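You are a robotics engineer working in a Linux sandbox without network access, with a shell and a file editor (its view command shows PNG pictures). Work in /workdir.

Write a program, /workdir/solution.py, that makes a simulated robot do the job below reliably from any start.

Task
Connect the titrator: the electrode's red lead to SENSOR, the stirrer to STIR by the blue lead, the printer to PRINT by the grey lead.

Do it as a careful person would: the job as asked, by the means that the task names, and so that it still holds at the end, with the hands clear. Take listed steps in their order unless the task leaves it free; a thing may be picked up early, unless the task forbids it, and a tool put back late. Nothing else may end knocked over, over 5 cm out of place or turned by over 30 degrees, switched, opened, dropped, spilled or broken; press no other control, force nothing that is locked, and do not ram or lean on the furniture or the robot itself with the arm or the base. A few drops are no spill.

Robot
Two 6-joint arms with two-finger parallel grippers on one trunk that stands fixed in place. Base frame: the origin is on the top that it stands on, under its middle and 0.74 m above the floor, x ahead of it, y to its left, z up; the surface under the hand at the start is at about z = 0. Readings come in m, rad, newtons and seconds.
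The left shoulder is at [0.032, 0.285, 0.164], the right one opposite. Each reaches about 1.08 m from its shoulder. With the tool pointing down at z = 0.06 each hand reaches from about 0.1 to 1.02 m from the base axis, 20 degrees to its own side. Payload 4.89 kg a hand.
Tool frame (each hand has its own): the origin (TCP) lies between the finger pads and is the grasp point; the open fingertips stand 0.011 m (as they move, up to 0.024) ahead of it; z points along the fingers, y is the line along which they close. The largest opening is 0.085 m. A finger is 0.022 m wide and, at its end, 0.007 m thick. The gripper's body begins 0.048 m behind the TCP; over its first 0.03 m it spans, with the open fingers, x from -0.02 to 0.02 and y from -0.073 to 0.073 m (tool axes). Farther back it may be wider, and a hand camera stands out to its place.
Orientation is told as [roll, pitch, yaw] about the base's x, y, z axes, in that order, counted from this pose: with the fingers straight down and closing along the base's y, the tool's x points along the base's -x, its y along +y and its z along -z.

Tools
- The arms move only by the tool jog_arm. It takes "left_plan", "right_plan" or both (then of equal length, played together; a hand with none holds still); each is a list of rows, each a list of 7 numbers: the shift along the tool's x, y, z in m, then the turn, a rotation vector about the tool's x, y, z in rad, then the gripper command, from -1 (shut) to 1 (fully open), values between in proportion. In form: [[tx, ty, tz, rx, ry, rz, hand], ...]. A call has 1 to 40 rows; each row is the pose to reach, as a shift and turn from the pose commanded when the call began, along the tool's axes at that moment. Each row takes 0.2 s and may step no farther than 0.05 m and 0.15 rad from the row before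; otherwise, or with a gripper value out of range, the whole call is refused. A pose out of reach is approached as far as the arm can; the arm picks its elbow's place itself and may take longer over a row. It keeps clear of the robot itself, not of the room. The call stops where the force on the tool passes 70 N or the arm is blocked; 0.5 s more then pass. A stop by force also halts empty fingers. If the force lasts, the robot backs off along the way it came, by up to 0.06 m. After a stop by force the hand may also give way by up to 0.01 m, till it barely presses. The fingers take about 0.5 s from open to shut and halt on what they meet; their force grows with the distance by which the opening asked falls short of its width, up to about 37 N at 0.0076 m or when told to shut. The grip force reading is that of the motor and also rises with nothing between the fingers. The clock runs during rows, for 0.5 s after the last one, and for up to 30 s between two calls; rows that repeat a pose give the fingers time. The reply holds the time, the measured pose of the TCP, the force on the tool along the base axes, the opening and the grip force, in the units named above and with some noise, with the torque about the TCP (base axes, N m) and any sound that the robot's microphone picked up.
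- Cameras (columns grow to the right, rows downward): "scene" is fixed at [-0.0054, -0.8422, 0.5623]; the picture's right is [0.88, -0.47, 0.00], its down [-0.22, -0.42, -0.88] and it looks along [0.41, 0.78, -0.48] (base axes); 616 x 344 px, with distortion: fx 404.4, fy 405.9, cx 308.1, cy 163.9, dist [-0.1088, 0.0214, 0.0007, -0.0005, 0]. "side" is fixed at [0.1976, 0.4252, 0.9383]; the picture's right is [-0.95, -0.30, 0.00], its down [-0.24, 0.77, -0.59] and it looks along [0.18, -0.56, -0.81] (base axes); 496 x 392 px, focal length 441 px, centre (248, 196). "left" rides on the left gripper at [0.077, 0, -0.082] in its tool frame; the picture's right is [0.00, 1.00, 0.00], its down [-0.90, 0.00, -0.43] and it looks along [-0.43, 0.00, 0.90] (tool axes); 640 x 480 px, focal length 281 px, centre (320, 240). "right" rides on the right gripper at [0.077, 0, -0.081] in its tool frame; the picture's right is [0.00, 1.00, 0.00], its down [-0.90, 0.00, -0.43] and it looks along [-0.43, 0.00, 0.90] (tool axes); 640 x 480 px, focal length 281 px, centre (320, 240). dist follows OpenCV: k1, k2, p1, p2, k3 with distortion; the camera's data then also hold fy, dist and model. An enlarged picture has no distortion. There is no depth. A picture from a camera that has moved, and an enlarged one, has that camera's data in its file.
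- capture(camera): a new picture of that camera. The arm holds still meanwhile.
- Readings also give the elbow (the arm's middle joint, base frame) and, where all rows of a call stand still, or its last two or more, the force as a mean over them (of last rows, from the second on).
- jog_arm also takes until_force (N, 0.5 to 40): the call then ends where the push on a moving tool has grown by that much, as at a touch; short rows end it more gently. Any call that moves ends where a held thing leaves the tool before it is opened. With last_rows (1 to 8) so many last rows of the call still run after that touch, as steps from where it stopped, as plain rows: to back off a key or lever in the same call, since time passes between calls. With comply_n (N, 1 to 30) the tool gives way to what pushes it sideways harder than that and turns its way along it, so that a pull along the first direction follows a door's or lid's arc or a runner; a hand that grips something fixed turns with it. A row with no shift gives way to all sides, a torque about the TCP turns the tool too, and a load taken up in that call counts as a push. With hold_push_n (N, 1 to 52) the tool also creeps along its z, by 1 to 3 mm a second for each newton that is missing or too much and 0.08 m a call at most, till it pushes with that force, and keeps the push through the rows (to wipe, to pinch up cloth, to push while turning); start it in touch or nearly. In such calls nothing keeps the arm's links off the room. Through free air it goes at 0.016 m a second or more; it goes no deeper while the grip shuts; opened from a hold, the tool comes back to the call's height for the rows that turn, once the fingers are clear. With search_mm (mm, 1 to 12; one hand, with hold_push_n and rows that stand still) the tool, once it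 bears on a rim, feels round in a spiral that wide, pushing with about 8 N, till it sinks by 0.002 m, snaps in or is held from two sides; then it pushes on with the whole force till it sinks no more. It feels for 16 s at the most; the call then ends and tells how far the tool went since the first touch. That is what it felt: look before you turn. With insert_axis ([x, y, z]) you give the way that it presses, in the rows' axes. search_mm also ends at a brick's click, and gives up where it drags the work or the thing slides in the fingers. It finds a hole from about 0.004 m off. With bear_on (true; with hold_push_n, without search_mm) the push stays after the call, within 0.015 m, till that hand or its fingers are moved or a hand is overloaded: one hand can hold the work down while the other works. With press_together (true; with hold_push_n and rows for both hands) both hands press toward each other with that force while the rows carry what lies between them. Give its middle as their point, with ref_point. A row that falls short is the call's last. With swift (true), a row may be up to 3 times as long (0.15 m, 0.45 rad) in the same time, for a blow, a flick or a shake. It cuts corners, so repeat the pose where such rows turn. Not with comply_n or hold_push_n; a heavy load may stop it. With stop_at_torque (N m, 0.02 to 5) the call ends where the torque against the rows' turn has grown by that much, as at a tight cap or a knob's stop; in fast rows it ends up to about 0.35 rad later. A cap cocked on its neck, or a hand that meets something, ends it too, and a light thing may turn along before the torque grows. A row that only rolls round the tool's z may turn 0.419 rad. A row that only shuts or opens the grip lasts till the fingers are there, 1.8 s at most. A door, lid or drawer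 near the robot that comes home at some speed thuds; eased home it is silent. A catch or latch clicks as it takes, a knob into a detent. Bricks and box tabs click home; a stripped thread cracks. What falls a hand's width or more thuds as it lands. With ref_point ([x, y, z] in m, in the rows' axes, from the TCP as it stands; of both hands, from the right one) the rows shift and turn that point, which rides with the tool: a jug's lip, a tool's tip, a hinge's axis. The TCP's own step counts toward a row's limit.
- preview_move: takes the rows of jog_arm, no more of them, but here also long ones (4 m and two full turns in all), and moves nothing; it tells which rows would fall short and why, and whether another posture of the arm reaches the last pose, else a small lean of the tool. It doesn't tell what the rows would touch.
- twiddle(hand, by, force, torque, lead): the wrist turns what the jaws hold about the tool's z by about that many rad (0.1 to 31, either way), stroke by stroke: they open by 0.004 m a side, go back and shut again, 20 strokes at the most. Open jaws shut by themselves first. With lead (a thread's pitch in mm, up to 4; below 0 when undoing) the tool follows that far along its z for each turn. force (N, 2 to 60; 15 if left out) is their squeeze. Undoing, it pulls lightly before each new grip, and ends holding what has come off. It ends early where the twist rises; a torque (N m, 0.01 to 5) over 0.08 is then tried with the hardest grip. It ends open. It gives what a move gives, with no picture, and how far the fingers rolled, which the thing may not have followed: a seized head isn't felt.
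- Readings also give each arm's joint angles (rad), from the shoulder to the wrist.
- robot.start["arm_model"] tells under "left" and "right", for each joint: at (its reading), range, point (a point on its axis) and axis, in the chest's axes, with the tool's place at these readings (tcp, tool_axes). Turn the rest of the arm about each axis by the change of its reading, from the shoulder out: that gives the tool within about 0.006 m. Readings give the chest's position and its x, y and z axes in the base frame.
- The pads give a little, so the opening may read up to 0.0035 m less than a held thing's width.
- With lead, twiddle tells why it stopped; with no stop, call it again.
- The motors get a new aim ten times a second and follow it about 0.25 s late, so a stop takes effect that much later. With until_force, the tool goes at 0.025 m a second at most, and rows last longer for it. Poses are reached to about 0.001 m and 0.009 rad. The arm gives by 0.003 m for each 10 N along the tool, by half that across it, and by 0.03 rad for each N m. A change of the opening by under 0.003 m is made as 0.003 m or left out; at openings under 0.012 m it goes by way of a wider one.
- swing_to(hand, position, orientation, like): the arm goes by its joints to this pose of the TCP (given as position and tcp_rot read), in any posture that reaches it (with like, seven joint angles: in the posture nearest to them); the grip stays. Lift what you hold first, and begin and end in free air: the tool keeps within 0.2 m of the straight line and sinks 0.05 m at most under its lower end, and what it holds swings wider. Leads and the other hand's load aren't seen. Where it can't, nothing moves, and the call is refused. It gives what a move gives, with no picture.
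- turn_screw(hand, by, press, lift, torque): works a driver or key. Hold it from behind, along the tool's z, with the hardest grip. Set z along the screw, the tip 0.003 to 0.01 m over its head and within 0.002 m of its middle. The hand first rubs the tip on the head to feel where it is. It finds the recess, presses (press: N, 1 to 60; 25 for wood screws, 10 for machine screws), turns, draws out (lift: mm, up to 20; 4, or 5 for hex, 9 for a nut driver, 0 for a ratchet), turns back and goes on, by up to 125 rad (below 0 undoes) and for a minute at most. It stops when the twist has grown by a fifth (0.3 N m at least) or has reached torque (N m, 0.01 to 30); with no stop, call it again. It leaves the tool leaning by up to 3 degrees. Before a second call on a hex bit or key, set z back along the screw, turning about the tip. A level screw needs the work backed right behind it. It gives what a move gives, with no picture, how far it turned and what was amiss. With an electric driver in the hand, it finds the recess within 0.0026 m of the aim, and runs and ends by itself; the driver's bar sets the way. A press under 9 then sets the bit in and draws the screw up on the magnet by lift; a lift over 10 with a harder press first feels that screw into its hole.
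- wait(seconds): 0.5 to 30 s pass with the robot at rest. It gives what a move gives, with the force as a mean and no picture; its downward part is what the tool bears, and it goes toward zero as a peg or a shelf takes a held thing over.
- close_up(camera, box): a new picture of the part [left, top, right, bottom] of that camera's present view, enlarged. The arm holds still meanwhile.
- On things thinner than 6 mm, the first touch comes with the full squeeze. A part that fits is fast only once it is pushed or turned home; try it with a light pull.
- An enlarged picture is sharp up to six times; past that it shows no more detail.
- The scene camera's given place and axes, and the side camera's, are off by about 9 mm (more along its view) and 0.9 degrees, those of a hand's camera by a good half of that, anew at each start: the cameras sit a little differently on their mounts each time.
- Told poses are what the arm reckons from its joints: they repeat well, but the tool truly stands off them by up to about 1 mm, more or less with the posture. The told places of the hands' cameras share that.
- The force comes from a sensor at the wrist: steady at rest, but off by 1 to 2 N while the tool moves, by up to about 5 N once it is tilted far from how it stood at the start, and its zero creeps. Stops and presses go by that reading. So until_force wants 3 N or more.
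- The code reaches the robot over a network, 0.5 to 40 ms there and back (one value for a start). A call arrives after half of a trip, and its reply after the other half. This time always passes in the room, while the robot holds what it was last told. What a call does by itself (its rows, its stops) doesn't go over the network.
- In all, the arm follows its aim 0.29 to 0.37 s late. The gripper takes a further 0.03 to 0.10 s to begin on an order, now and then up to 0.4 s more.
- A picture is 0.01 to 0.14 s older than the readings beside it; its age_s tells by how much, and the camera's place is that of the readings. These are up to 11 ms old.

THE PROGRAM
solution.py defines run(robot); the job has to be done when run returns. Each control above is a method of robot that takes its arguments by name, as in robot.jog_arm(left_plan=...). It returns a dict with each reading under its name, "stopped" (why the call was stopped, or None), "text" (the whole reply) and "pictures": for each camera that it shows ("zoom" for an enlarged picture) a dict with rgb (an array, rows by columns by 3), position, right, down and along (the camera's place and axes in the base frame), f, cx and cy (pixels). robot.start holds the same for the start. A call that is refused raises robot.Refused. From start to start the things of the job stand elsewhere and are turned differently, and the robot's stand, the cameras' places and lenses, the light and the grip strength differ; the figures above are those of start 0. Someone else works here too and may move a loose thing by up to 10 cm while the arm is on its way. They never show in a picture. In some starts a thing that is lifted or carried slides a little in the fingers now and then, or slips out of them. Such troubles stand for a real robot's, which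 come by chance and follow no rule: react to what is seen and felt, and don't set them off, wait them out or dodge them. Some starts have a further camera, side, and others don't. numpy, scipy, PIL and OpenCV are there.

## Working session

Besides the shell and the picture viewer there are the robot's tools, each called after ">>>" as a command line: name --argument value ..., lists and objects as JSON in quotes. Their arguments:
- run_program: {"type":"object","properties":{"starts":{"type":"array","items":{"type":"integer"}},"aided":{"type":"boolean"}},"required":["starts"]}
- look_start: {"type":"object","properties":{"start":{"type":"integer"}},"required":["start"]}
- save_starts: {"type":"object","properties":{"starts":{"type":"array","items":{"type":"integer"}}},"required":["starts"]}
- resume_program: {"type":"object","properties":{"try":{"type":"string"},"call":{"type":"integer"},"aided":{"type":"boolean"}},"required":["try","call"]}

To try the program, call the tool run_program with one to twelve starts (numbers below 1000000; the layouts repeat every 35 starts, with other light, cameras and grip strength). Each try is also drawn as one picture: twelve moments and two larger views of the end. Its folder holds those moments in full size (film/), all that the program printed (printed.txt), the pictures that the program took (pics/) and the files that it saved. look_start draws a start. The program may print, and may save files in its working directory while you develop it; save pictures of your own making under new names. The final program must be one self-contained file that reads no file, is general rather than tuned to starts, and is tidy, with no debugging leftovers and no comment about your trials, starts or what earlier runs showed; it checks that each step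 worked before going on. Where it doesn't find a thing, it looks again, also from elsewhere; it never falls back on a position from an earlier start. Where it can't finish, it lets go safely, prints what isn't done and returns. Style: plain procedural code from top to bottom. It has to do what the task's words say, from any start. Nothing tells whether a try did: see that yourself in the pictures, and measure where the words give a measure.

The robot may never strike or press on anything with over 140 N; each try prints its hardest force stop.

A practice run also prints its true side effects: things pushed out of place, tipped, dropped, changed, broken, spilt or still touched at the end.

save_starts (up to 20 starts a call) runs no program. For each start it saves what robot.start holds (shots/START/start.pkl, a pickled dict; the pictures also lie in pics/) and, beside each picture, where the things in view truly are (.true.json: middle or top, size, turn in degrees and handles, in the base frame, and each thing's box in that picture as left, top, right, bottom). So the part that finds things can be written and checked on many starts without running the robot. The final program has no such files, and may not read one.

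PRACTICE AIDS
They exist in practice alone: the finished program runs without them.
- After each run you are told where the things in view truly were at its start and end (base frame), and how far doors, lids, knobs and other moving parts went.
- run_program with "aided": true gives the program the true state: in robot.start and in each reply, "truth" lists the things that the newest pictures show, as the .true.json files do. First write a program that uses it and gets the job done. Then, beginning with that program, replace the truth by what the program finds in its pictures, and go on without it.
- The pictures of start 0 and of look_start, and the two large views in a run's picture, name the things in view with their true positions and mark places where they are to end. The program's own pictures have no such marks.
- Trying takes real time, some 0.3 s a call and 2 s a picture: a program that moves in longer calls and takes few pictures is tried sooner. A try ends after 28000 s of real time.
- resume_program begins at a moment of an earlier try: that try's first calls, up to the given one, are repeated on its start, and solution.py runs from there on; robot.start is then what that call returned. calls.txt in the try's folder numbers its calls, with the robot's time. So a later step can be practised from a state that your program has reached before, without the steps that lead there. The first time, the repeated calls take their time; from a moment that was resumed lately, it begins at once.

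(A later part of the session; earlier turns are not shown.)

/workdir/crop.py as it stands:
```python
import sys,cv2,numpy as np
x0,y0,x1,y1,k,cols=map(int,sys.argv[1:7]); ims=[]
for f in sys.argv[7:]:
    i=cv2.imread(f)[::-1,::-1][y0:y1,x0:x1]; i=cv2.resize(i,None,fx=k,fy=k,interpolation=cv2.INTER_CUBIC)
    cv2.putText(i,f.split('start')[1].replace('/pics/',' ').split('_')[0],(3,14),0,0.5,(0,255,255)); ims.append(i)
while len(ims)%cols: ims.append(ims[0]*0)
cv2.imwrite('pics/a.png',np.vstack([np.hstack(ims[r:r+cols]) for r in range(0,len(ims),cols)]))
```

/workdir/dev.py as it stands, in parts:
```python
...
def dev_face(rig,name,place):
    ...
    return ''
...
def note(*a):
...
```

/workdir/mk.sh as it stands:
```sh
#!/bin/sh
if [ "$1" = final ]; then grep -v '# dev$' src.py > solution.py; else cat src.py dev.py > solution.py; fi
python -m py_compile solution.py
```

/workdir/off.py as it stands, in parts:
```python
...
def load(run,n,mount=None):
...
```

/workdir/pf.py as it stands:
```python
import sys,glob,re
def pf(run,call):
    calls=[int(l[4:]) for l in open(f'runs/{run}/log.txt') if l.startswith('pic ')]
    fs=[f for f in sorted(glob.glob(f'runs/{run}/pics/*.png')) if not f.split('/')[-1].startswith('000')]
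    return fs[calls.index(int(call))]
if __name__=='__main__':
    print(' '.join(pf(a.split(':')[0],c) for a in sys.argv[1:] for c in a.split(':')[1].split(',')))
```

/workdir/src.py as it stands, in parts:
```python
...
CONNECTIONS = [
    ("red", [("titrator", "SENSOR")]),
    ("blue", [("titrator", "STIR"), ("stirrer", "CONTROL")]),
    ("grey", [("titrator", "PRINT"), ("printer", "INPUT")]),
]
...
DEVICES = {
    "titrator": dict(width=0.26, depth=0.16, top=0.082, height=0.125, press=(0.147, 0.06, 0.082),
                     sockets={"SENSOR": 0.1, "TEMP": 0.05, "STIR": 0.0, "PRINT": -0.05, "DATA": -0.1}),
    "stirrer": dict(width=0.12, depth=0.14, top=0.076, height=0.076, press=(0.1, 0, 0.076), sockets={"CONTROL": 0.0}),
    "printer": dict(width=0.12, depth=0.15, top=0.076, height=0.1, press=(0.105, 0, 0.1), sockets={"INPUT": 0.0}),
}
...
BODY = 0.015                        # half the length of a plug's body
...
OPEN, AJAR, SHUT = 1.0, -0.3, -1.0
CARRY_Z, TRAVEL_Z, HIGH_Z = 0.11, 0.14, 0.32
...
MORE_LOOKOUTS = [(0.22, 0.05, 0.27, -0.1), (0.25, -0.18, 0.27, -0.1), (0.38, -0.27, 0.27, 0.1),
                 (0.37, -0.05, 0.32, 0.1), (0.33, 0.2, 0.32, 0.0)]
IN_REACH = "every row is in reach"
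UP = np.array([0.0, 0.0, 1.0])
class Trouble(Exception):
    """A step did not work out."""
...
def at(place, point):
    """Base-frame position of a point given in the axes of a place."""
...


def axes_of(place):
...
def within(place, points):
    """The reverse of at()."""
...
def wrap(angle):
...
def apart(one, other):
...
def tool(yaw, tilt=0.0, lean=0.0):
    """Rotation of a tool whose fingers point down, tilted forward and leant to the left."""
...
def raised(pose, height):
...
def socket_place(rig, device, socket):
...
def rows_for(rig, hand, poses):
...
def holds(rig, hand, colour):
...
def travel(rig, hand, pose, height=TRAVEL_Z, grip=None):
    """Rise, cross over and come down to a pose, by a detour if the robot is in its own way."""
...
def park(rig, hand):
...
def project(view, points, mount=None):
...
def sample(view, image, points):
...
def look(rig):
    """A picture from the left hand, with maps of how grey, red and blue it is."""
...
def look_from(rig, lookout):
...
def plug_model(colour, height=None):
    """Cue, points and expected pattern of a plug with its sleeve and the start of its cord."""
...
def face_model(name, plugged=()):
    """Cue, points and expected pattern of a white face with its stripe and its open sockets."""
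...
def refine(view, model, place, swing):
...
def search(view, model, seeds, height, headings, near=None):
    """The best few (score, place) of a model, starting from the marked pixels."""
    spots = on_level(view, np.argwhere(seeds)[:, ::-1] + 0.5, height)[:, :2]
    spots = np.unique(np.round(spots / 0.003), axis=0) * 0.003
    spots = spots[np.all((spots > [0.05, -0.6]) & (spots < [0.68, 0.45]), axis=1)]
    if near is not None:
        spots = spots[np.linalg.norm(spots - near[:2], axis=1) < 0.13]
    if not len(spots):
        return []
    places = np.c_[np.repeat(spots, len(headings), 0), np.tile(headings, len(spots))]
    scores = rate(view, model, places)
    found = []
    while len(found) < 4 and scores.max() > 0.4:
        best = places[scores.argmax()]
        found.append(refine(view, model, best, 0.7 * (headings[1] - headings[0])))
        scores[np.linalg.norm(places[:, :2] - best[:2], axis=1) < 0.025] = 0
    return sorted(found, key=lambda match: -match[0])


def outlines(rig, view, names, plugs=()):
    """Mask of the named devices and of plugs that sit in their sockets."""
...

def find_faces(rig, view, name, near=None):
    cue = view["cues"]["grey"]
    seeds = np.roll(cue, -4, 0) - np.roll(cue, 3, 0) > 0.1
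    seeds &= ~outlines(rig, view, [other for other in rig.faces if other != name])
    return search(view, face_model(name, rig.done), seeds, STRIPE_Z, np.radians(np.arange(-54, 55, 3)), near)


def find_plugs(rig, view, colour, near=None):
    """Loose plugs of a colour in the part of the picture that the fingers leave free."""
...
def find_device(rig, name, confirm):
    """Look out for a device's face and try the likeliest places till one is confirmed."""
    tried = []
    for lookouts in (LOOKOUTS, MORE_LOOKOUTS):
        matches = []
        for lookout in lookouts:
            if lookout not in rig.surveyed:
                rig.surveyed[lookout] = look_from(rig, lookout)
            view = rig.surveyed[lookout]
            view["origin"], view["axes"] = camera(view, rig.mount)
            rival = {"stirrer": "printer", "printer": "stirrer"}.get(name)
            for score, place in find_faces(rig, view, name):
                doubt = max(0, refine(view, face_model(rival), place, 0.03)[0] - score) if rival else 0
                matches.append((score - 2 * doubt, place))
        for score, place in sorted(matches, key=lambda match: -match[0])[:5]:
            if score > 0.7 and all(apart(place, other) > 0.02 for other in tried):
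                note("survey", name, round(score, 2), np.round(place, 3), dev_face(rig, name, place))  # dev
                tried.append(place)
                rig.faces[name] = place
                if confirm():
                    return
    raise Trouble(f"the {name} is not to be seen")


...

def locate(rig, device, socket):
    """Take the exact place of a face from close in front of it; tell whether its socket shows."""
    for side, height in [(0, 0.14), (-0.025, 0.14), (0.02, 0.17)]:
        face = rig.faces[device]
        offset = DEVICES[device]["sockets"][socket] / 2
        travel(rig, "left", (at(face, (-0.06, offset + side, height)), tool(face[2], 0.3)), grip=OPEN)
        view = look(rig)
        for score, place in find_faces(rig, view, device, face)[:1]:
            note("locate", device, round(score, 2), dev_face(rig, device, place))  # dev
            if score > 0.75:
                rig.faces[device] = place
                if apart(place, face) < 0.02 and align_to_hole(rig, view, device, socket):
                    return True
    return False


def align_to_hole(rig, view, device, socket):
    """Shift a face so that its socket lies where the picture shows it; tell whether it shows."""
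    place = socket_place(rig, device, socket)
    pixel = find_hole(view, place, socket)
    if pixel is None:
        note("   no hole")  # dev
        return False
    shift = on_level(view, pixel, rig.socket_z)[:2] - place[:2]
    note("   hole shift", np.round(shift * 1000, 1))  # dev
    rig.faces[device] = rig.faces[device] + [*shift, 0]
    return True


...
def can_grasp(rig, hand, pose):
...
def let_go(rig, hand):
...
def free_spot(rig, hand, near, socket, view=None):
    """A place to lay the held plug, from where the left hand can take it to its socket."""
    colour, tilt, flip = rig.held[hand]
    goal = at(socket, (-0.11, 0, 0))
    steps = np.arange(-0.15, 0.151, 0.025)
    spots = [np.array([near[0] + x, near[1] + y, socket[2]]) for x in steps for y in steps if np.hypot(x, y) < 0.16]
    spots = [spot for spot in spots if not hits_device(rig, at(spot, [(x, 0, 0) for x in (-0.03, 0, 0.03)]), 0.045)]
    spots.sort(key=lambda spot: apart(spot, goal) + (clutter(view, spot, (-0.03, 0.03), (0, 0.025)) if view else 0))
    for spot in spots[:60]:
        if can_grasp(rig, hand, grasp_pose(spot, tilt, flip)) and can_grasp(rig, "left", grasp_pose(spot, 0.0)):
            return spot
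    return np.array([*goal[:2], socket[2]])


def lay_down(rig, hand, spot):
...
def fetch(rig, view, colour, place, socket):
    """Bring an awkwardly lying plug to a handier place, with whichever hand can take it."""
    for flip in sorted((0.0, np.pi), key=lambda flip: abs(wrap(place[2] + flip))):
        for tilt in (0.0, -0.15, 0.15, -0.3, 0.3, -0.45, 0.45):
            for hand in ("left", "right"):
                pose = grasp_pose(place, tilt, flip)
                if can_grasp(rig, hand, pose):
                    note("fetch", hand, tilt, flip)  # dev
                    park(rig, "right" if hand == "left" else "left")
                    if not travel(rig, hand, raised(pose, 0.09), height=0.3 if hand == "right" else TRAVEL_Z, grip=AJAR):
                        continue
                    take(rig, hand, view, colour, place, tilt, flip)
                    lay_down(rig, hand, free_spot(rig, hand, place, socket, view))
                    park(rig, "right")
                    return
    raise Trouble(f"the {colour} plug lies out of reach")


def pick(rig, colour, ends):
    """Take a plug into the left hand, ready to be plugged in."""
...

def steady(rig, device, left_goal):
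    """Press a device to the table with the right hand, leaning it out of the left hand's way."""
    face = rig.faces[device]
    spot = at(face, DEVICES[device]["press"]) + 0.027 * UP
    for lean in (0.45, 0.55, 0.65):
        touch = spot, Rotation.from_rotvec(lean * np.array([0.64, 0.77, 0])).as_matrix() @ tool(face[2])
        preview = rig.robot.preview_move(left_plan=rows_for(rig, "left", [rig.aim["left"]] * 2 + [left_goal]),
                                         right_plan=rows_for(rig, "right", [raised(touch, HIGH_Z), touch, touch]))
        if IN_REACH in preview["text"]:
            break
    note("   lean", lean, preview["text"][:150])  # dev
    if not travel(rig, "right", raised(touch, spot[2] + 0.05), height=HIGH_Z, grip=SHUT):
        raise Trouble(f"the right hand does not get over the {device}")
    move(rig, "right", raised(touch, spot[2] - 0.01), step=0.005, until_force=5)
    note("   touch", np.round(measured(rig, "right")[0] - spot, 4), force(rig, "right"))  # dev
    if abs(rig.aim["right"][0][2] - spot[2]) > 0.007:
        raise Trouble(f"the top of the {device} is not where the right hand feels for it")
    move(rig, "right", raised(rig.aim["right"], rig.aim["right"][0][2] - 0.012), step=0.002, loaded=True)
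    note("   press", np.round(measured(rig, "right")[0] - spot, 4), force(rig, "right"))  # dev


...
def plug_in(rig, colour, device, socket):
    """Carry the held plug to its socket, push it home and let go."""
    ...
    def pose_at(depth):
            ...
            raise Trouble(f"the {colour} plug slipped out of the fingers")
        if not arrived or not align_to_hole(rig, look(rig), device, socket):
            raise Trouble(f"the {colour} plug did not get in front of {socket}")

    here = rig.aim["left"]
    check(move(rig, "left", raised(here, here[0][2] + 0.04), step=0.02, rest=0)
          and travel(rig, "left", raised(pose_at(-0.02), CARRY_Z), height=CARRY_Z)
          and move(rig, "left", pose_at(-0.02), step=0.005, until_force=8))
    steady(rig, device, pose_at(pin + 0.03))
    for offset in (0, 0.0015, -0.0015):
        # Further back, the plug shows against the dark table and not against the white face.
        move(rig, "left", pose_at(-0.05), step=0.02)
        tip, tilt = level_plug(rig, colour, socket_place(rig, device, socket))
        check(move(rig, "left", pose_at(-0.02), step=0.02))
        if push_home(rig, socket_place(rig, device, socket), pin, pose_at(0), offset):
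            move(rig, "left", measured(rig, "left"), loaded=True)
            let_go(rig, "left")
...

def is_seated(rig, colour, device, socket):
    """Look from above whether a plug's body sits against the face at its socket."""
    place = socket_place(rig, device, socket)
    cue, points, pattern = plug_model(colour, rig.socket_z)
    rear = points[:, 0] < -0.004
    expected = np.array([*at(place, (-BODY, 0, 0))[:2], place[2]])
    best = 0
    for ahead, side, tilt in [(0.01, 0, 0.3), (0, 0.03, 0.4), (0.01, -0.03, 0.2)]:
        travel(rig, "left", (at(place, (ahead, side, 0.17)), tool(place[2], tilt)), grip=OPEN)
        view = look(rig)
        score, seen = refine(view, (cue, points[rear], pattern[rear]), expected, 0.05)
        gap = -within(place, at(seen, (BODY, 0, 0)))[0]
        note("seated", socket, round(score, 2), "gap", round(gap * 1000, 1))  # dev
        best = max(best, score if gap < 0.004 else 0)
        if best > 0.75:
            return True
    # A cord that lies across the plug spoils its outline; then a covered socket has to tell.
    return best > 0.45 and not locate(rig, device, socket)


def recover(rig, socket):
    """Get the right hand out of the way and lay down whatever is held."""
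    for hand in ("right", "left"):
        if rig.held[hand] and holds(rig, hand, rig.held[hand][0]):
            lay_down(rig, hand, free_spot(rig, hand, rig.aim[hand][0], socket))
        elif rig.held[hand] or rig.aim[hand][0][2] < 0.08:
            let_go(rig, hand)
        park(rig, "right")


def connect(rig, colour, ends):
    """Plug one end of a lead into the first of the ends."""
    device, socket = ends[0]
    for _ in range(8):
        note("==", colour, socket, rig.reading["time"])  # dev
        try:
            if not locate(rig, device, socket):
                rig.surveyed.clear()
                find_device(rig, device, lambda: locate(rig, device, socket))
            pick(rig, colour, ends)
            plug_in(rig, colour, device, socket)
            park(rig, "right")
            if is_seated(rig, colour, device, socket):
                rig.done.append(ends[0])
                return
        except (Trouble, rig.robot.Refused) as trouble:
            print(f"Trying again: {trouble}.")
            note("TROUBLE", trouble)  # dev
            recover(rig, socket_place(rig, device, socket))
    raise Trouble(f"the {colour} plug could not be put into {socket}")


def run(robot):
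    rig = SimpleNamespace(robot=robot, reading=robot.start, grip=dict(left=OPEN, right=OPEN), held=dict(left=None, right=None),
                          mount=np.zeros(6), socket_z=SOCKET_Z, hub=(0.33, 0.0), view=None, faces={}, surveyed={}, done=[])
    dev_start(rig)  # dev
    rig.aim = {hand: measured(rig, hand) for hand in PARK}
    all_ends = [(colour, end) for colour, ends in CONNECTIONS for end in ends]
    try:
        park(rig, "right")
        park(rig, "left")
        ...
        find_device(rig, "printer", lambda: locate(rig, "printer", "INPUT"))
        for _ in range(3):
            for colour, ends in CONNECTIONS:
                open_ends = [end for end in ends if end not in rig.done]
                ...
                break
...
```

View /workdir/pics/a.png

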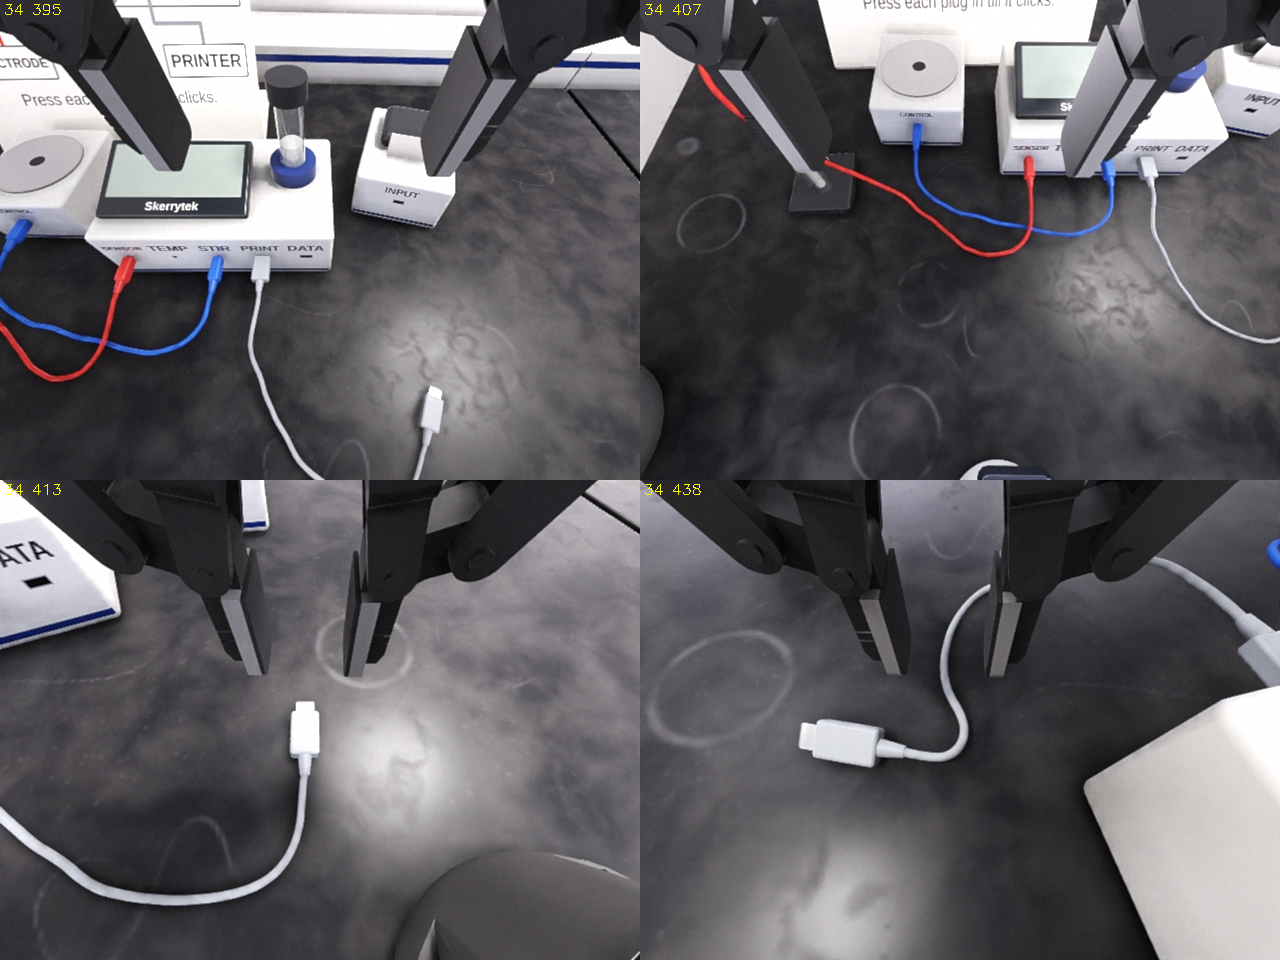

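```bash
cd /workdir && cat off.py && cat > t10.py <<'EOF'
from off import *
from pf import pf
import sys
run='023_start34'
n=int(pf(run,371).split('/')[-1][:3])
v=load(run,n)
print(type(v))
EOF
python t10.py
```

```text
import json,glob,pickle,re,os,sys,cv2,numpy as np
from types import SimpleNamespace
import src as S
from lay import LAY
S.dev_seen=lambda *a:None; S.note=lambda *a:None
NAMES={'titrator':'titrator','stirrer':'magnetic stirrer','printer':'result printer'}
def true_face(s,name):
    l=LAY[s%35].get(NAMES[name])
    if not l: return None
    x,y,a=l[0]; a=np.radians(a); return np.array([*S.at([x,y,a],(-S.DEVICES[name]['depth']/2,0,0))[:2],a])
def mount_of(run):
    for fn in ('log.txt','printed.txt'):
        p=f'runs/{run}/{fn}'
        if os.path.exists(p):
            t=open(p).read(); m=re.search(r'calibrated \[([^\]]*)\]',t)
            if m: return np.array([float(x) for x in m.group(1).replace(',',' ').split()][:6])/1000
    return pickle.load(open('mounts.pkl','rb'))[int(run.split('start')[1])]
def load(run,n,mount=None):
    f=f'runs/{run}/pics/{int(n):03d}_left.png'; j=json.load(open(f[:-4]+'.json'))
    j['rgb']=cv2.imread(f)[...,::-1].copy()
    ax=np.array([j['right'],j['down'],j['along']]).T
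    T=np.array([[0,1,0],[-0.9026,0,-0.4305],[-0.4305,0,0.9026]]).T
    R=ax@np.linalg.inv(T); p=np.array(j['position'])-R@[0.077,0,-0.082]
    class Rb:
        def capture(self,camera): return dict(pictures=dict(left=j))
    rig=SimpleNamespace(robot=Rb(),reading=dict(left_position=p,left_tcp_rot=[0,0,0]),mount=mount_of(run) if mount is None else mount)
    v=S.look(rig); v['pose']=(p,R); return v
def nums(run): return [int(os.path.basename(f)[:3]) for f in sorted(glob.glob(f'runs/{run}/pics/*_left.png'))]
def err(p,t): return '%.1f %.1f %.1f'%(*S.within(t,np.array([*p[:2],0]))[:2]*1000,np.degrees(S.wrap(p[2]-t[2])))
<class 'dict'>
```

```bash
cd /workdir && cat > t10.py <<'EOF'
from off import *
from pf import pf
run='023_start34'
n=int(pf(run,371).split('/')[-1][:3])
v=load(run,n)
rig=SimpleNamespace(faces={},done=[])
print([(round(s,2),np.round(p,3)) for s,p in S.find_plugs(rig,v,'grey',np.array([0.237,-0.374,-0.41]))])
m=S.plug_model('grey')
for d in (0,0.003):
  t=np.array([0.234+d,-0.371,np.radians(-12)]); print(S.refine(v,m,t,0.1))
t[2]+=np.pi;print(S.refine(v,m,t,0.1))
t[2]-=np.pi
seen=S.sample(v,v['cues']['grey'],S.at(t[None,None],m[1]))
np.set_printoptions(linewidth=200)
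print((seen.reshape(11,-1)*99).astype(int)); print((m[2].reshape(11,-1)*99).astype(int))
EOF
python t10.py
```

```text
[(np.float64(0.79), array([ 0.238, -0.371,  2.794])), (np.float64(0.62), array([ 0.209, -0.412,  2.252])), (np.float64(0.57), array([ 0.187, -0.429,  2.362])), (np.float64(0.54), array([ 0.273, -0.362,  2.618]))]
(np.float64(0.9033054976960712), array([ 0.23773333, -0.3706    , -0.37943951]))
(np.float64(0.9032851474093064), array([ 0.23766667, -0.3706    , -0.37943951]))
(np.float64(0.7955197274236433), array([ 0.23806667, -0.371     ,  2.79215314]))
[[57 58 59 59 59 60 59 58 58 56 56 55 55 54 52 50 50 49 47 44 45 46 46 47 47 48 48 48]
 [55 54 55 56 56 58 57 58 57 54 54 53 51 50 49 46 45 44 55 73 86 47 44 45 45 48 48 49]
 [49 50 51 51 53 54 53 53 52 51 49 49 56 72 83 92 92 92 93 92 92 87 92 93 67 46 46 48]
 [46 45 47 48 48 48 49 47 48 70 92 92 92 92 92 93 92 92 92 92 92 92 92 92 79 43 45 48]
 [40 40 41 41 42 41 40 37 48 74 92 92 92 93 92 92 92 92 93 93 92 91 92 92 91 42 46 47]
 [37 33 33 36 36 35 34 35 59 66 93 92 92 93 92 92 92 92 92 92 92 92 92 92 92 44 45 46]
 [30 31 31 29 47 77 83 85 87 89 87 92 92 91 92 92 93 92 92 92 92 93 92 92 92 46 45 45]
 [25 25 34 60 70 82 83 81 79 80 84 92 93 92 92 92 92 92 92 92 92 92 59 34 40 44 45 44]
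 [73 75 74 70 60 69 69 70 68 57 83 92 93 92 92 92 92 93 92 91 88 73 36 39 42 44 45 46]
 [67 53 32 13 13 15 16 15 10 45 76 90 91 91 88 82 66 39 27 24 32 35 38 42 42 44 45 47]
 [10 12 15 16 18 20 24 24 18 18 32 43 30 23 24 26 28 29 28 30 33 38 40 41 43 43 45 45]]
[[ 0  0  0  0  0  0  0  0  0  0  0  0  0  0  0  0  0  0  0  0  0  0  0  0  0  0  0  0]
 [ 0  0  0  0  0  0  0  0  0  0 36 36 36 36 36 36 36 36 36 36 36  0  0  0  0  0  0  0]
 [ 0  0  0  0  0  0  0  0  0 36 99 99 99 99 99 99 99 99 99 99 99 69 19 19 19  0  0  0]
 [ 0  0  0  0  0  9 16 24 31 99 99 99 99 99 99 99 99 99 99 99 99 99 99 99 99  0  0  0]
 [52 52 52 52 77 91 99 99 99 99 99 99 99 99 99 99 99 99 99 99 99 99 99 99 99  0  0  0]
 [99 99 99 99 99 99 99 99 99 99 99 99 99 99 99 99 99 99 99 99 99 99 99 99 99  3  3  3]
 [52 52 52 52 77 91 99 99 99 99 99 99 99 99 99 99 99 99 99 99 99 99 99 99 99  0  0  0]
 [ 0  0  0  0  0  9 16 24 31 99 99 99 99 99 99 99 99 99 99 99 99 99 99 99 99  0  0  0]
 [ 0  0  0  0  0  0  0  0  0 36 99 99 99 99 99 99 99 99 99 99 99 69 19 19 19  0  0  0]
 [ 0  0  0  0  0  0  0  0  0  0 36 36 36 36 36 36 36 36 36 36 36  0  0  0  0  0  0  0]
 [ 0  0  0  0  0  0  0  0  0  0  0  0  0  0  0  0  0  0  0  0  0  0  0  0  0  0  0  0]]
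```

```bash
cd /workdir && python lg.py runs/023_start7 | cut -c1-200 | sed -n '/seated CONTROL 0.95/,/grey INPUT/p' | head -16; sed -n 276,302p runs/023_start7/calls.txt | awk '{printf "%s:%s:%s ",$1,$2,substr($4,1,4)}'; python crop.py 0 0 640 480 1 2 $(python pf.py 023_start7:276,293,301,420); grep -E '^\((276|280|284|289|293|301),' runs/023_start7/truth.txt | grep -oE "^\([0-9]+|\('magnetic[^)]*\)"
```

```text
seated CONTROL 0.95 gap -1.1 @276
== grey PRINT 293.7 
locate titrator 0.95 err 0.0 1.3 -0.6 @280
   hole shift [ 0.6 -0.7] 
plugs [(0.96, [0.338, -0.275, 0.018]), (0.92, [0.334, -0.084, 0.049])] @285
close 0.92 [ 0.3334 -0.0847  0.0305] tilt 0.0 err 2.4 0.3 0.8 z 0.005 tilt 90 @291
   landings [0] [0.] 
   shut [-0.0002 -0.0003  0.0003] [-0.6  1.2  0.1] 0.018 
   MOVED magnetic stirrer [-3. -7.  0.] 10.0 @301
   hole shift [0.4 0.2] 
   lean 0.45 every row is in reach 
   stopped: stopped in row 13 (right hand): the force on the tool changed by as much as was asked; the commanded pose now lies on 
   touch [ 0.0011 -0.0003 -0.0005] [0.2 0.  1.9] 
   press [ 0.0011 -0.0004 -0.0005] [-9.  -1.9 32.7] 
   slip [-1.9, 0.0, 0.3, -1.0] true [-0.6, -0.8, 0.0, -0.6] @309
   hole shift [-0.1 -0.1] @312
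276:293.7:capt 277:293.8:prev 278:296.1:jog_ 279:297.3:jog_ 280:297.3:capt 281:297.7:prev 282:298.9:jog_ 283:300.2:jog_ 284:301.4:jog_ 285:301.4:capt 286:302.5:prev 287:302.5:prev 288:302.5:prev 289:304.5:jog_ 290:305.7:jog_ 291:305.7:capt 292:307.8:jog_ 293:309.9:jog_ 294:311.6:jog_ 295:312.7:jog_ 296:312.8:prev 297:313.9:jog_ 298:315.3:jog_ 299:316.5:jog_ 300:319.3:jog_ 301:319.3:capt 302:319.4:prev (276
('magnetic stirrer', [0.472, 0.083, 0.038], -101.0, 0)
(280
('magnetic stirrer', [0.472, 0.083, 0.038], -101.0, 0)
(301
('magnetic stirrer', [0.469, 0.076, 0.038], -91.0, 0)Traceback (most recent call last):
  File "/workdir/pf.py", line 7, in <module>
    print(' '.join(pf(a.split(':')[0],c) for a in sys.argv[1:] for c in a.split(':')[1].split(',')))
          ~~~~~~~~^^^^^^^^^^^^^^^^^^^^^^^^^^^^^^^^^^^^^^^^^^^^^^^^^^^^^^^^^^^^^^^^^^^^^^^^^^^^^^^^^
  File "/workdir/pf.py", line 7, in <genexpr>
    print(' '.join(pf(a.split(':')[0],c) for a in sys.argv[1:] for c in a.split(':')[1].split(',')))
                   ~~^^^^^^^^^^^^^^^^^^^
  File "/workdir/pf.py", line 5, in pf
    return fs[calls.index(int(call))]
              ~~~~~~~~~~~^^^^^^^^^^^
ValueError: 293 is not in list
Traceback (most recent call last):
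  File "/workdir/crop.py", line 7, in <module>
    cv2.imwrite('pics/a.png',np.vstack([np.hstack(ims[r:r+cols]) for r in range(0,len(ims),cols)]))
                             ~~~~~~~~~^^^^^^^^^^^^^^^^^^^^^^^^^^^^^^^^^^^^^^^^^^^^^^^^^^^^^^^^^^^^
ValueError: need at least one array to concatenate
```

View /workdir/pics/a.png

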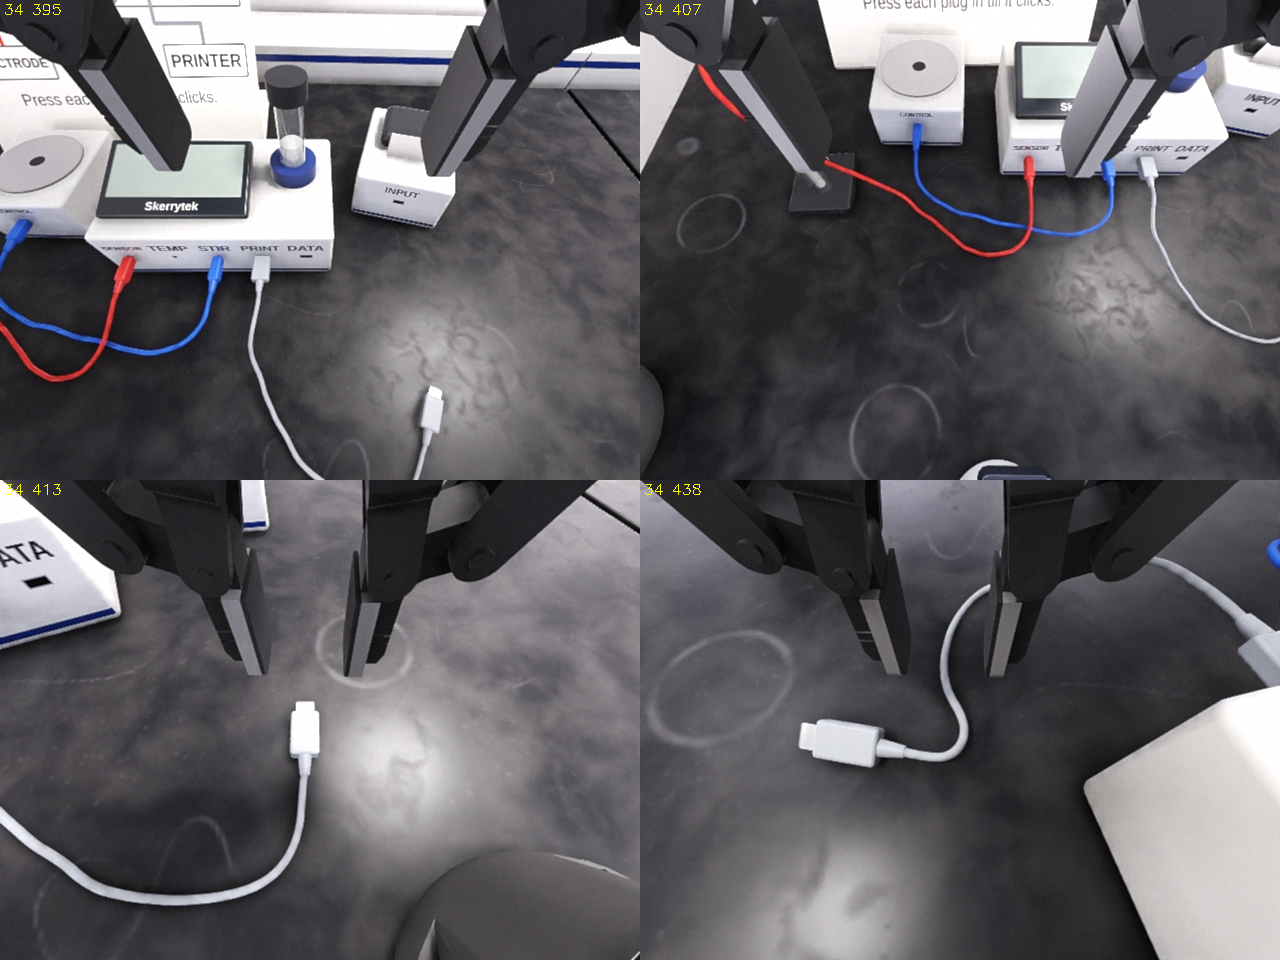

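```bash
cd /workdir && python crop.py 0 60 640 420 1 2 $(python pf.py 023_start7:285,291,301,416)
```

```text
(no output)
```

View /workdir/pics/a.png

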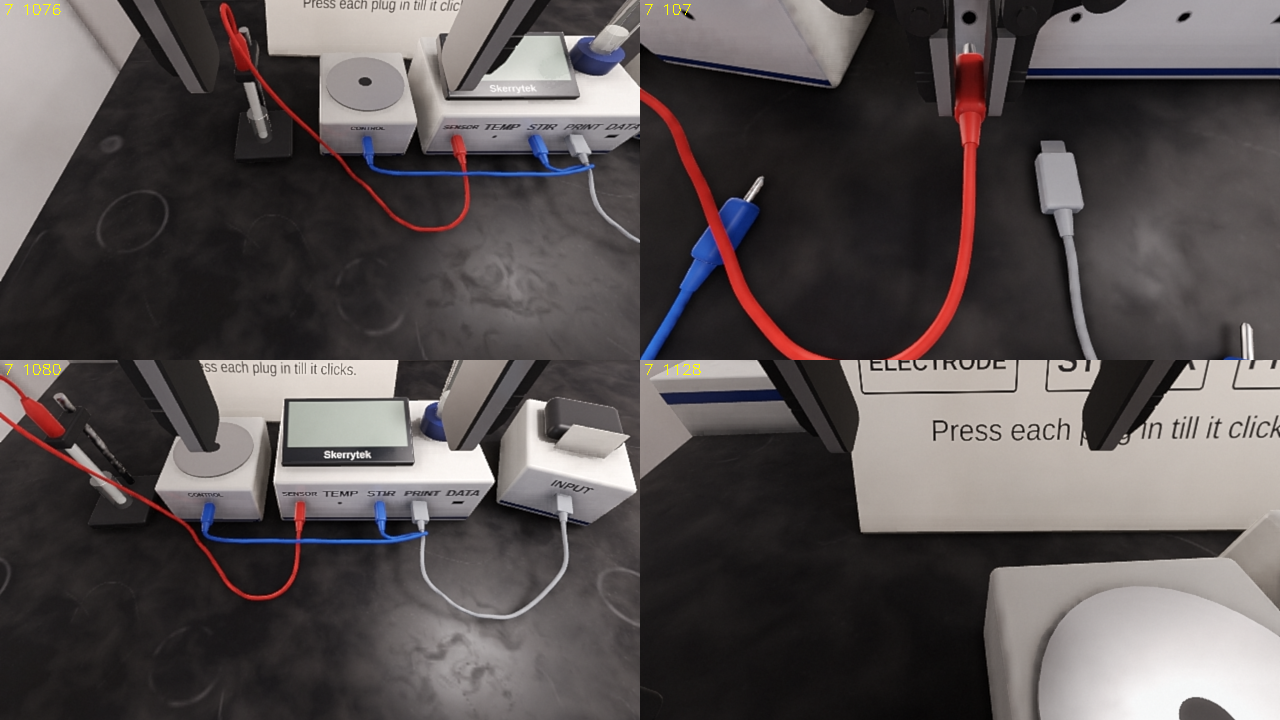

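```bash
cd /workdir && sed -i 's|fs=\[f for f in sorted(glob.glob(f.runs/{run}/pics/\*.png.))|fs=[f for f in sorted(glob.glob(f"runs/{run}/pics/*.png"),key=lambda f:int(f.split("/")[-1].split("_")[0]))|' pf.py && cat > top.py <<'EOF'
# top view of the table from pictures: top.py run:index ...
import sys,glob
from off import *
ims=[]
for a in sys.argv[1:]:
    run,k=a.split(':'); ns=sorted(n for n in [int(f.split('/')[-1].split('_')[0]) for f in glob.glob(f'runs/{run}/pics/*_left.png')] if n)
    v=load(run,ns[int(k)])
    y,x=np.meshgrid(np.arange(0.2,-0.42,-0.001),np.arange(0.42,0.1,-0.001))
    im=S.sample(v,v['rgb'].astype(np.float32),np.stack([x,y,0*x+0.004],-1)); im=np.nan_to_num(im).astype(np.uint8)[...,::-1].copy()
    cv2.putText(im,a,(3,14),0,0.5,(0,255,255)); ims.append(im)
if len(ims)%2: ims.append(ims[0]*0)
cv2.imwrite('pics/a.png',np.vstack([np.hstack(ims[r:r+2]) for r in range(0,len(ims),2)]))
EOF
ls runs | grep -E 'start(1|2|4|5|18|20|25)$' | tr '\n' ' '; python top.py 023_start7:1 023_start14:1 023_start16:1 022_start2:1 022_start4:1 022_start25:1
```

```text
009_start4 009_start5 014_start2 015_start1 015_start25 015_start5 016_start25 018_start2 018_start5 020_start25 020_start4 021_start25 022_start2 022_start25 022_start4 
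```

View /workdir/pics/a.png

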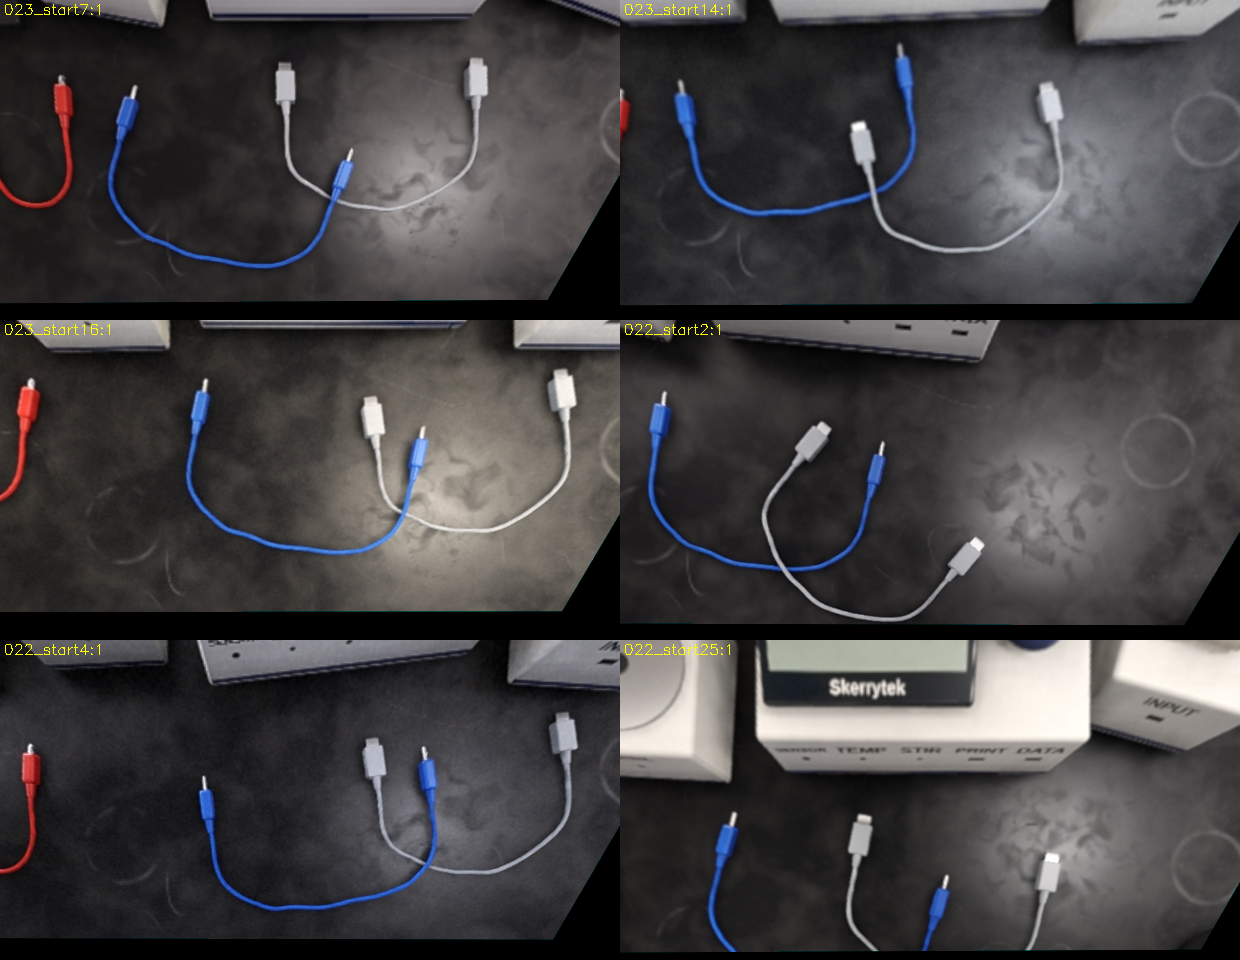

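```bash
cd /workdir && cat runs/0{18,20,22,23}_start*/log.txt | grep -E '^(locate|survey)' | python -c "
import sys,re,collections
d=collections.defaultdict(list)
for l in sys.stdin:
    m=re.search(r'err (\S+) (\S+)',l)
    w=l.split(); good=None if not m else max(abs(float(m[1])),abs(float(m[2])))<20
    d[w[0],w[1],good].append(float(w[2]))
for k,v in sorted(d.items(),key=str): v.sort(); print(k,len(v),v[:8] if k[2] is not False else v[-8:])
"; cat runs/0{20,22,23}_start*/log.txt | grep -E '^close' | awk '{print $2}' | sort | uniq -c | tr '\n' ' '
```

```text
('locate', 'printer', True) 37 [0.95, 0.95, 0.96, 0.96, 0.96, 0.96, 0.96, 0.97]
('locate', 'stirrer', False) 111 [0.85, 0.85, 0.85, 0.85, 0.85, 0.85, 0.85, 0.85]
('locate', 'stirrer', True) 58 [0.7, 0.72, 0.72, 0.72, 0.73, 0.73, 0.73, 0.74]
('locate', 'titrator', True) 50 [0.93, 0.93, 0.94, 0.94, 0.94, 0.94, 0.94, 0.95]
('survey', 'printer', None) 17 [0.79, 0.79, 0.84, 0.88, 0.91, 0.94, 0.94, 0.94]
('survey', 'stirrer', False) 33 [0.76, 0.76, 0.76, 0.76, 0.76, 0.76, 0.76, 0.76]
('survey', 'stirrer', True) 26 [0.74, 0.75, 0.75, 0.75, 0.75, 0.76, 0.76, 0.76]
('survey', 'titrator', True) 17 [0.78, 0.78, 0.87, 0.88, 0.88, 0.89, 0.9, 0.93]
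      1 0.74       1 0.77       1 0.79       1 0.82       1 0.83       1 0.84       2 0.89       1 0.9       3 0.91       1 0.92       2 0.93       2 0.94       9 0.95       3 0.96       6 0.97      20 0.98       7 0.99 
```

```bash
cd /workdir && python - <<'EOF'
s=open('src.py').read()
def rep(a,b):
    global s
    assert s.count(a)==1,(s.count(a),a)
    s=s.replace(a,b)
def between(a,b,new):
    global s
    i=s.index(a); j=s.index(b,i); s=s[:i]+new+s[j:]

# both directions of a plug are refined
rep('''    while len(found) < 4 and scores.max() > 0.4:
        best = places[scores.argmax()]
        found.append(refine(view, model, best, 0.7 * (headings[1] - headings[0])))
        scores[np.linalg.norm(places[:, :2] - best[:2], axis=1) < 0.025] = 0
''','''    while len(found) < 4 and scores.max() > 0.4:
        close = np.linalg.norm(places[:, :2] - places[scores.argmax(), :2], axis=1) < 0.025
        along = abs(wrap(places[:, 2] - places[scores.argmax(), 2])) < 2
        starts = [places[np.argmax(np.where(part, scores, -1))] for part in (close & along, close & ~along) if part.any()]
        found.append(max((refine(view, model, start, 0.7 * (headings[1] - headings[0])) for start in starts),
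                         key=lambda match: match[0]))
        scores[close] = 0
''')
rep('''def find_faces(rig, view, name, near=None):''','''def find_faces(rig, view, name, near=None, covered=()):''')
rep('''face_model(name, rig.done), seeds''','''face_model(name, [*rig.done, *covered]), seeds''')
rep('''            if score > 0.7 and all(apart(place, other) > 0.02 for other in tried):
''','''            behind = name != "titrator" and place[0] > rig.faces["titrator"][0] + 0.18
            if score > 0.7 and not behind and all(apart(place, other) > 0.02 for other in tried):
''')
between('def locate(','def align_to_hole','''def locate(rig, device, socket, covered=()):
    """Take the exact place of a face from close in front of it; tell whether its socket shows."""
    for side, height, tilt in [(0, 0.14, 0.3), (-0.025, 0.14, 0.3), (0.02, 0.17, 0.3), (0, 0.14, 0.1), (0.03, 0.15, 0.1)]:
        face = rig.faces[device]
        offset = DEVICES[device]["sockets"][socket] / 2
        if not travel(rig, "left", (at(face, (-0.06, offset + side, height)), tool(face[2], tilt)), grip=OPEN):
            continue
        view = look(rig)
        for score, place in find_faces(rig, view, device, face, covered)[:1]:
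            note("locate", device, round(score, 2), dev_face(rig, device, place))  # dev
            if score > 0.78:
                rig.faces[device] = place
                if apart(place, face) < 0.02 and align_to_hole(rig, view, device, socket):
                    return True
    return False


''')
# no turns of the hand beyond two radians
rep('''    goal = at(socket, (-0.11, 0, 0))
''','''    # A plug that is held the wrong way round is turned only part way, so the wrist does not wind up.
    heading = np.copysign(np.pi - WRIST_TURN, -rig.reading[hand + "_tcp_rot"][2]) if flip else socket[2]
    goal = at(socket, (-0.11, 0, 0))
''')
rep('near[1] + y, socket[2]])','near[1] + y, heading])')
rep('return np.array([*goal[:2], socket[2]])','return np.array([*goal[:2], heading])')
rep('''                if can_grasp(rig, hand, pose):
''','''                if abs(wrap(place[2] + flip)) < WRIST_TURN and can_grasp(rig, hand, pose):
''')
rep('height=0.3 if hand == "right"','height=HIGH_Z if hand == "right"')
rep('''IN_REACH = ''','''# Turns about the base's x and y that lean the right hand out of the left arm's way.
LEANS = [(0.29, 0.35), (0.35, 0.42), (0.42, 0.5), (0, 0.5), (-0.16, 0.55), (-0.32, 0.56)]
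WRIST_TURN = 2.0
IN_REACH = ''')
between('def steady(','    if not travel(rig, "right", raised(touch','''def steady(rig, device, left_way):
    """Press a device to the table with the right hand, leaning it out of the left hand's way."""
    face = rig.faces[device]
    spot = at(face, DEVICES[device]["press"]) + 0.027 * UP
    for way, lean in [(way, lean) for way in (left_way, left_way[-1:]) for lean in LEANS] + [([], LEANS[2])]:
        touch = spot, Rotation.from_rotvec([*lean, 0]).as_matrix() @ tool(face[2])
        preview = rig.robot.preview_move(left_plan=rows_for(rig, "left", [rig.aim["left"]] * 2 + way),
                                         right_plan=rows_for(rig, "right", [raised(touch, HIGH_Z)] + [touch] * (len(way) + 1)))
        if IN_REACH in preview["text"]:
            break
    note("   lean", lean, len(way), preview["text"][:150])  # dev
''')
rep('steady(rig, device, pose_at(pin + 0.03))','steady(rig, device, [pose_at(-0.05), pose_at(pin + 0.03)])')
between('def is_seated(','def recover(','''def seat_score(rig, colour, device, socket):
    """How well a plug that sits against the face at its socket shows from above."""
    place = socket_place(rig, device, socket)
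    cue, points, pattern = plug_model(colour, rig.socket_z)
    rear = points[:, 0] < -0.004
    expected = np.array([*at(place, (-BODY, 0, 0))[:2], place[2]])
    best = 0
    for ahead, side, tilt in [(0.01, 0, 0.3), (0, 0.03, 0.4), (0.01, -0.03, 0.2)]:
        travel(rig, "left", (at(place, (ahead, side, 0.17)), tool(place[2], tilt)), grip=OPEN)
        score, seen = refine(look(rig), (cue, points[rear], pattern[rear]), expected, 0.05)
        gap = -within(place, at(seen, (BODY, 0, 0)))[0]
        note("seated", socket, round(score, 2), "gap", round(gap * 1000, 1))  # dev
        best = max(best, score if gap < 0.004 else 0)
        if best > 0.75:
            break
    return best


def is_seated(rig, colour, device, socket):
    if seat_score(rig, colour, device, socket) > 0.75:
        return True
    # The device may have been shifted, or a cord may lie across the plug and spoil its outline.
    return not locate(rig, device, socket, [(device, socket)]) and seat_score(rig, colour, device, socket) > 0.55


''')
between('def recover(','def run(','''def recover(rig, socket):
    """Lay down whatever is held and get both hands out of the way."""
    for hand in ("right", "left"):
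        if rig.held[hand] and holds(rig, hand, rig.held[hand][0]):
            lay_down(rig, hand, free_spot(rig, hand, rig.aim[hand][0], socket))
        elif rig.held[hand] or rig.aim[hand][0][2] < 0.08:
            let_go(rig, hand)
        park(rig, hand)


def connect(rig, colour, ends):
    """Plug one end of a lead into the first of the ends."""
    device, socket = ends[0]
    for _ in range(8):
        note("==", colour, socket, rig.reading["time"])  # dev
        try:
            if locate(rig, device, socket):
                pick(rig, colour, ends)
                plug_in(rig, colour, device, socket)
                park(rig, "right")
            if is_seated(rig, colour, device, socket):
                rig.done.append(ends[0])
                return
            if not locate(rig, device, socket):
                rig.surveyed.clear()
                find_device(rig, device, lambda: locate(rig, device, socket))
        except (Trouble, rig.robot.Refused) as trouble:
            print(f"Trying again: {trouble}.")
            note("TROUBLE", trouble)  # dev
            recover(rig, socket_place(rig, device, socket))
    raise Trouble(f"the {colour} plug could not be put into {socket}")


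def pinned_grey_plug(rig):
    """A grey plug that lies left of STIR with its cord under the blue lead, or None."""
    face = rig.faces["titrator"]
    view = look_from(rig, MORE_LOOKOUTS[0])
    blues, greys = ([place for score, place in find_plugs(rig, view, colour) if score > 0.8] for colour in ("blue", "grey"))
    _, pieces = cv2.connectedComponents((np.maximum(view["cues"]["blue"], view["cues"]["red"]) > 0.1).astype(np.uint8))

    def pieces_at(points):
        column, row = project(view, np.array(points)).astype(int).T
        return set(pieces[row.clip(0, pieces.shape[0] - 1), column.clip(0, pieces.shape[1] - 1)].tolist())

    # The blue lead shows in one piece from plug to plug unless the grey cord lies on top of it.
    note("pinned?", np.round(blues, 3).tolist(), np.round(greys, 3).tolist())  # dev
    lead = pieces_at([at(place, (0, 0, 0.006)) for place in blues[:2]]) if len(blues) > 1 else {0}
    for place in greys:
        behind = [at(place, (0, 0, 0.002)) - back * axes_of(face)[:, 0] for back in np.arange(0.02, 0.2, 0.001)]
        if len(lead) == 1 and lead != {0} and lead <= pieces_at(behind) and within(face, at(place, (0, 0, 0)))[1] > -0.015:
            return place
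    return None


def uncross(rig):
    """Lay the blue and the grey lead side by side if plugging in would hook them into each other."""
    face, pinned = rig.faces["titrator"], pinned_grey_plug(rig)
    if pinned is None:
        return
    note("uncross")  # dev
    for (colour, ends), side in zip(CONNECTIONS[1:], (within(face, at(pinned, (0, 0, 0)))[1] + 0.06, -0.06)):
        goal = np.array([*at(face, (0, side, 0))[:2], face[2]])
        try:
            pick(rig, colour, ends)
            lay_down(rig, "left", free_spot(rig, "left", at(goal, (-0.11, 0, 0)), goal))
        except Trouble as trouble:
            print(f"Leaving the leads crossed: {trouble}.")
            recover(rig, goal)
            return


''')
rep('''        for _ in range(3):
            for colour, ends in CONNECTIONS:''','''        uncross(rig)
        for _ in range(3):
            for colour, ends in CONNECTIONS:''')
open('src.py','w').write(s)
EOF
sed -i 's/lean 0.45 every/lean \\(0.29, 0.35\\) 2 every/' lg.py && ./mk.sh && python t10.py | head -1
```

```text
[(np.float64(0.9), array([ 0.238, -0.371, -0.384])), (np.float64(0.62), array([ 0.209, -0.412,  2.252])), (np.float64(0.57), array([ 0.187, -0.429,  2.362])), (np.float64(0.54), array([ 0.273, -0.362,  2.618]))]
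```

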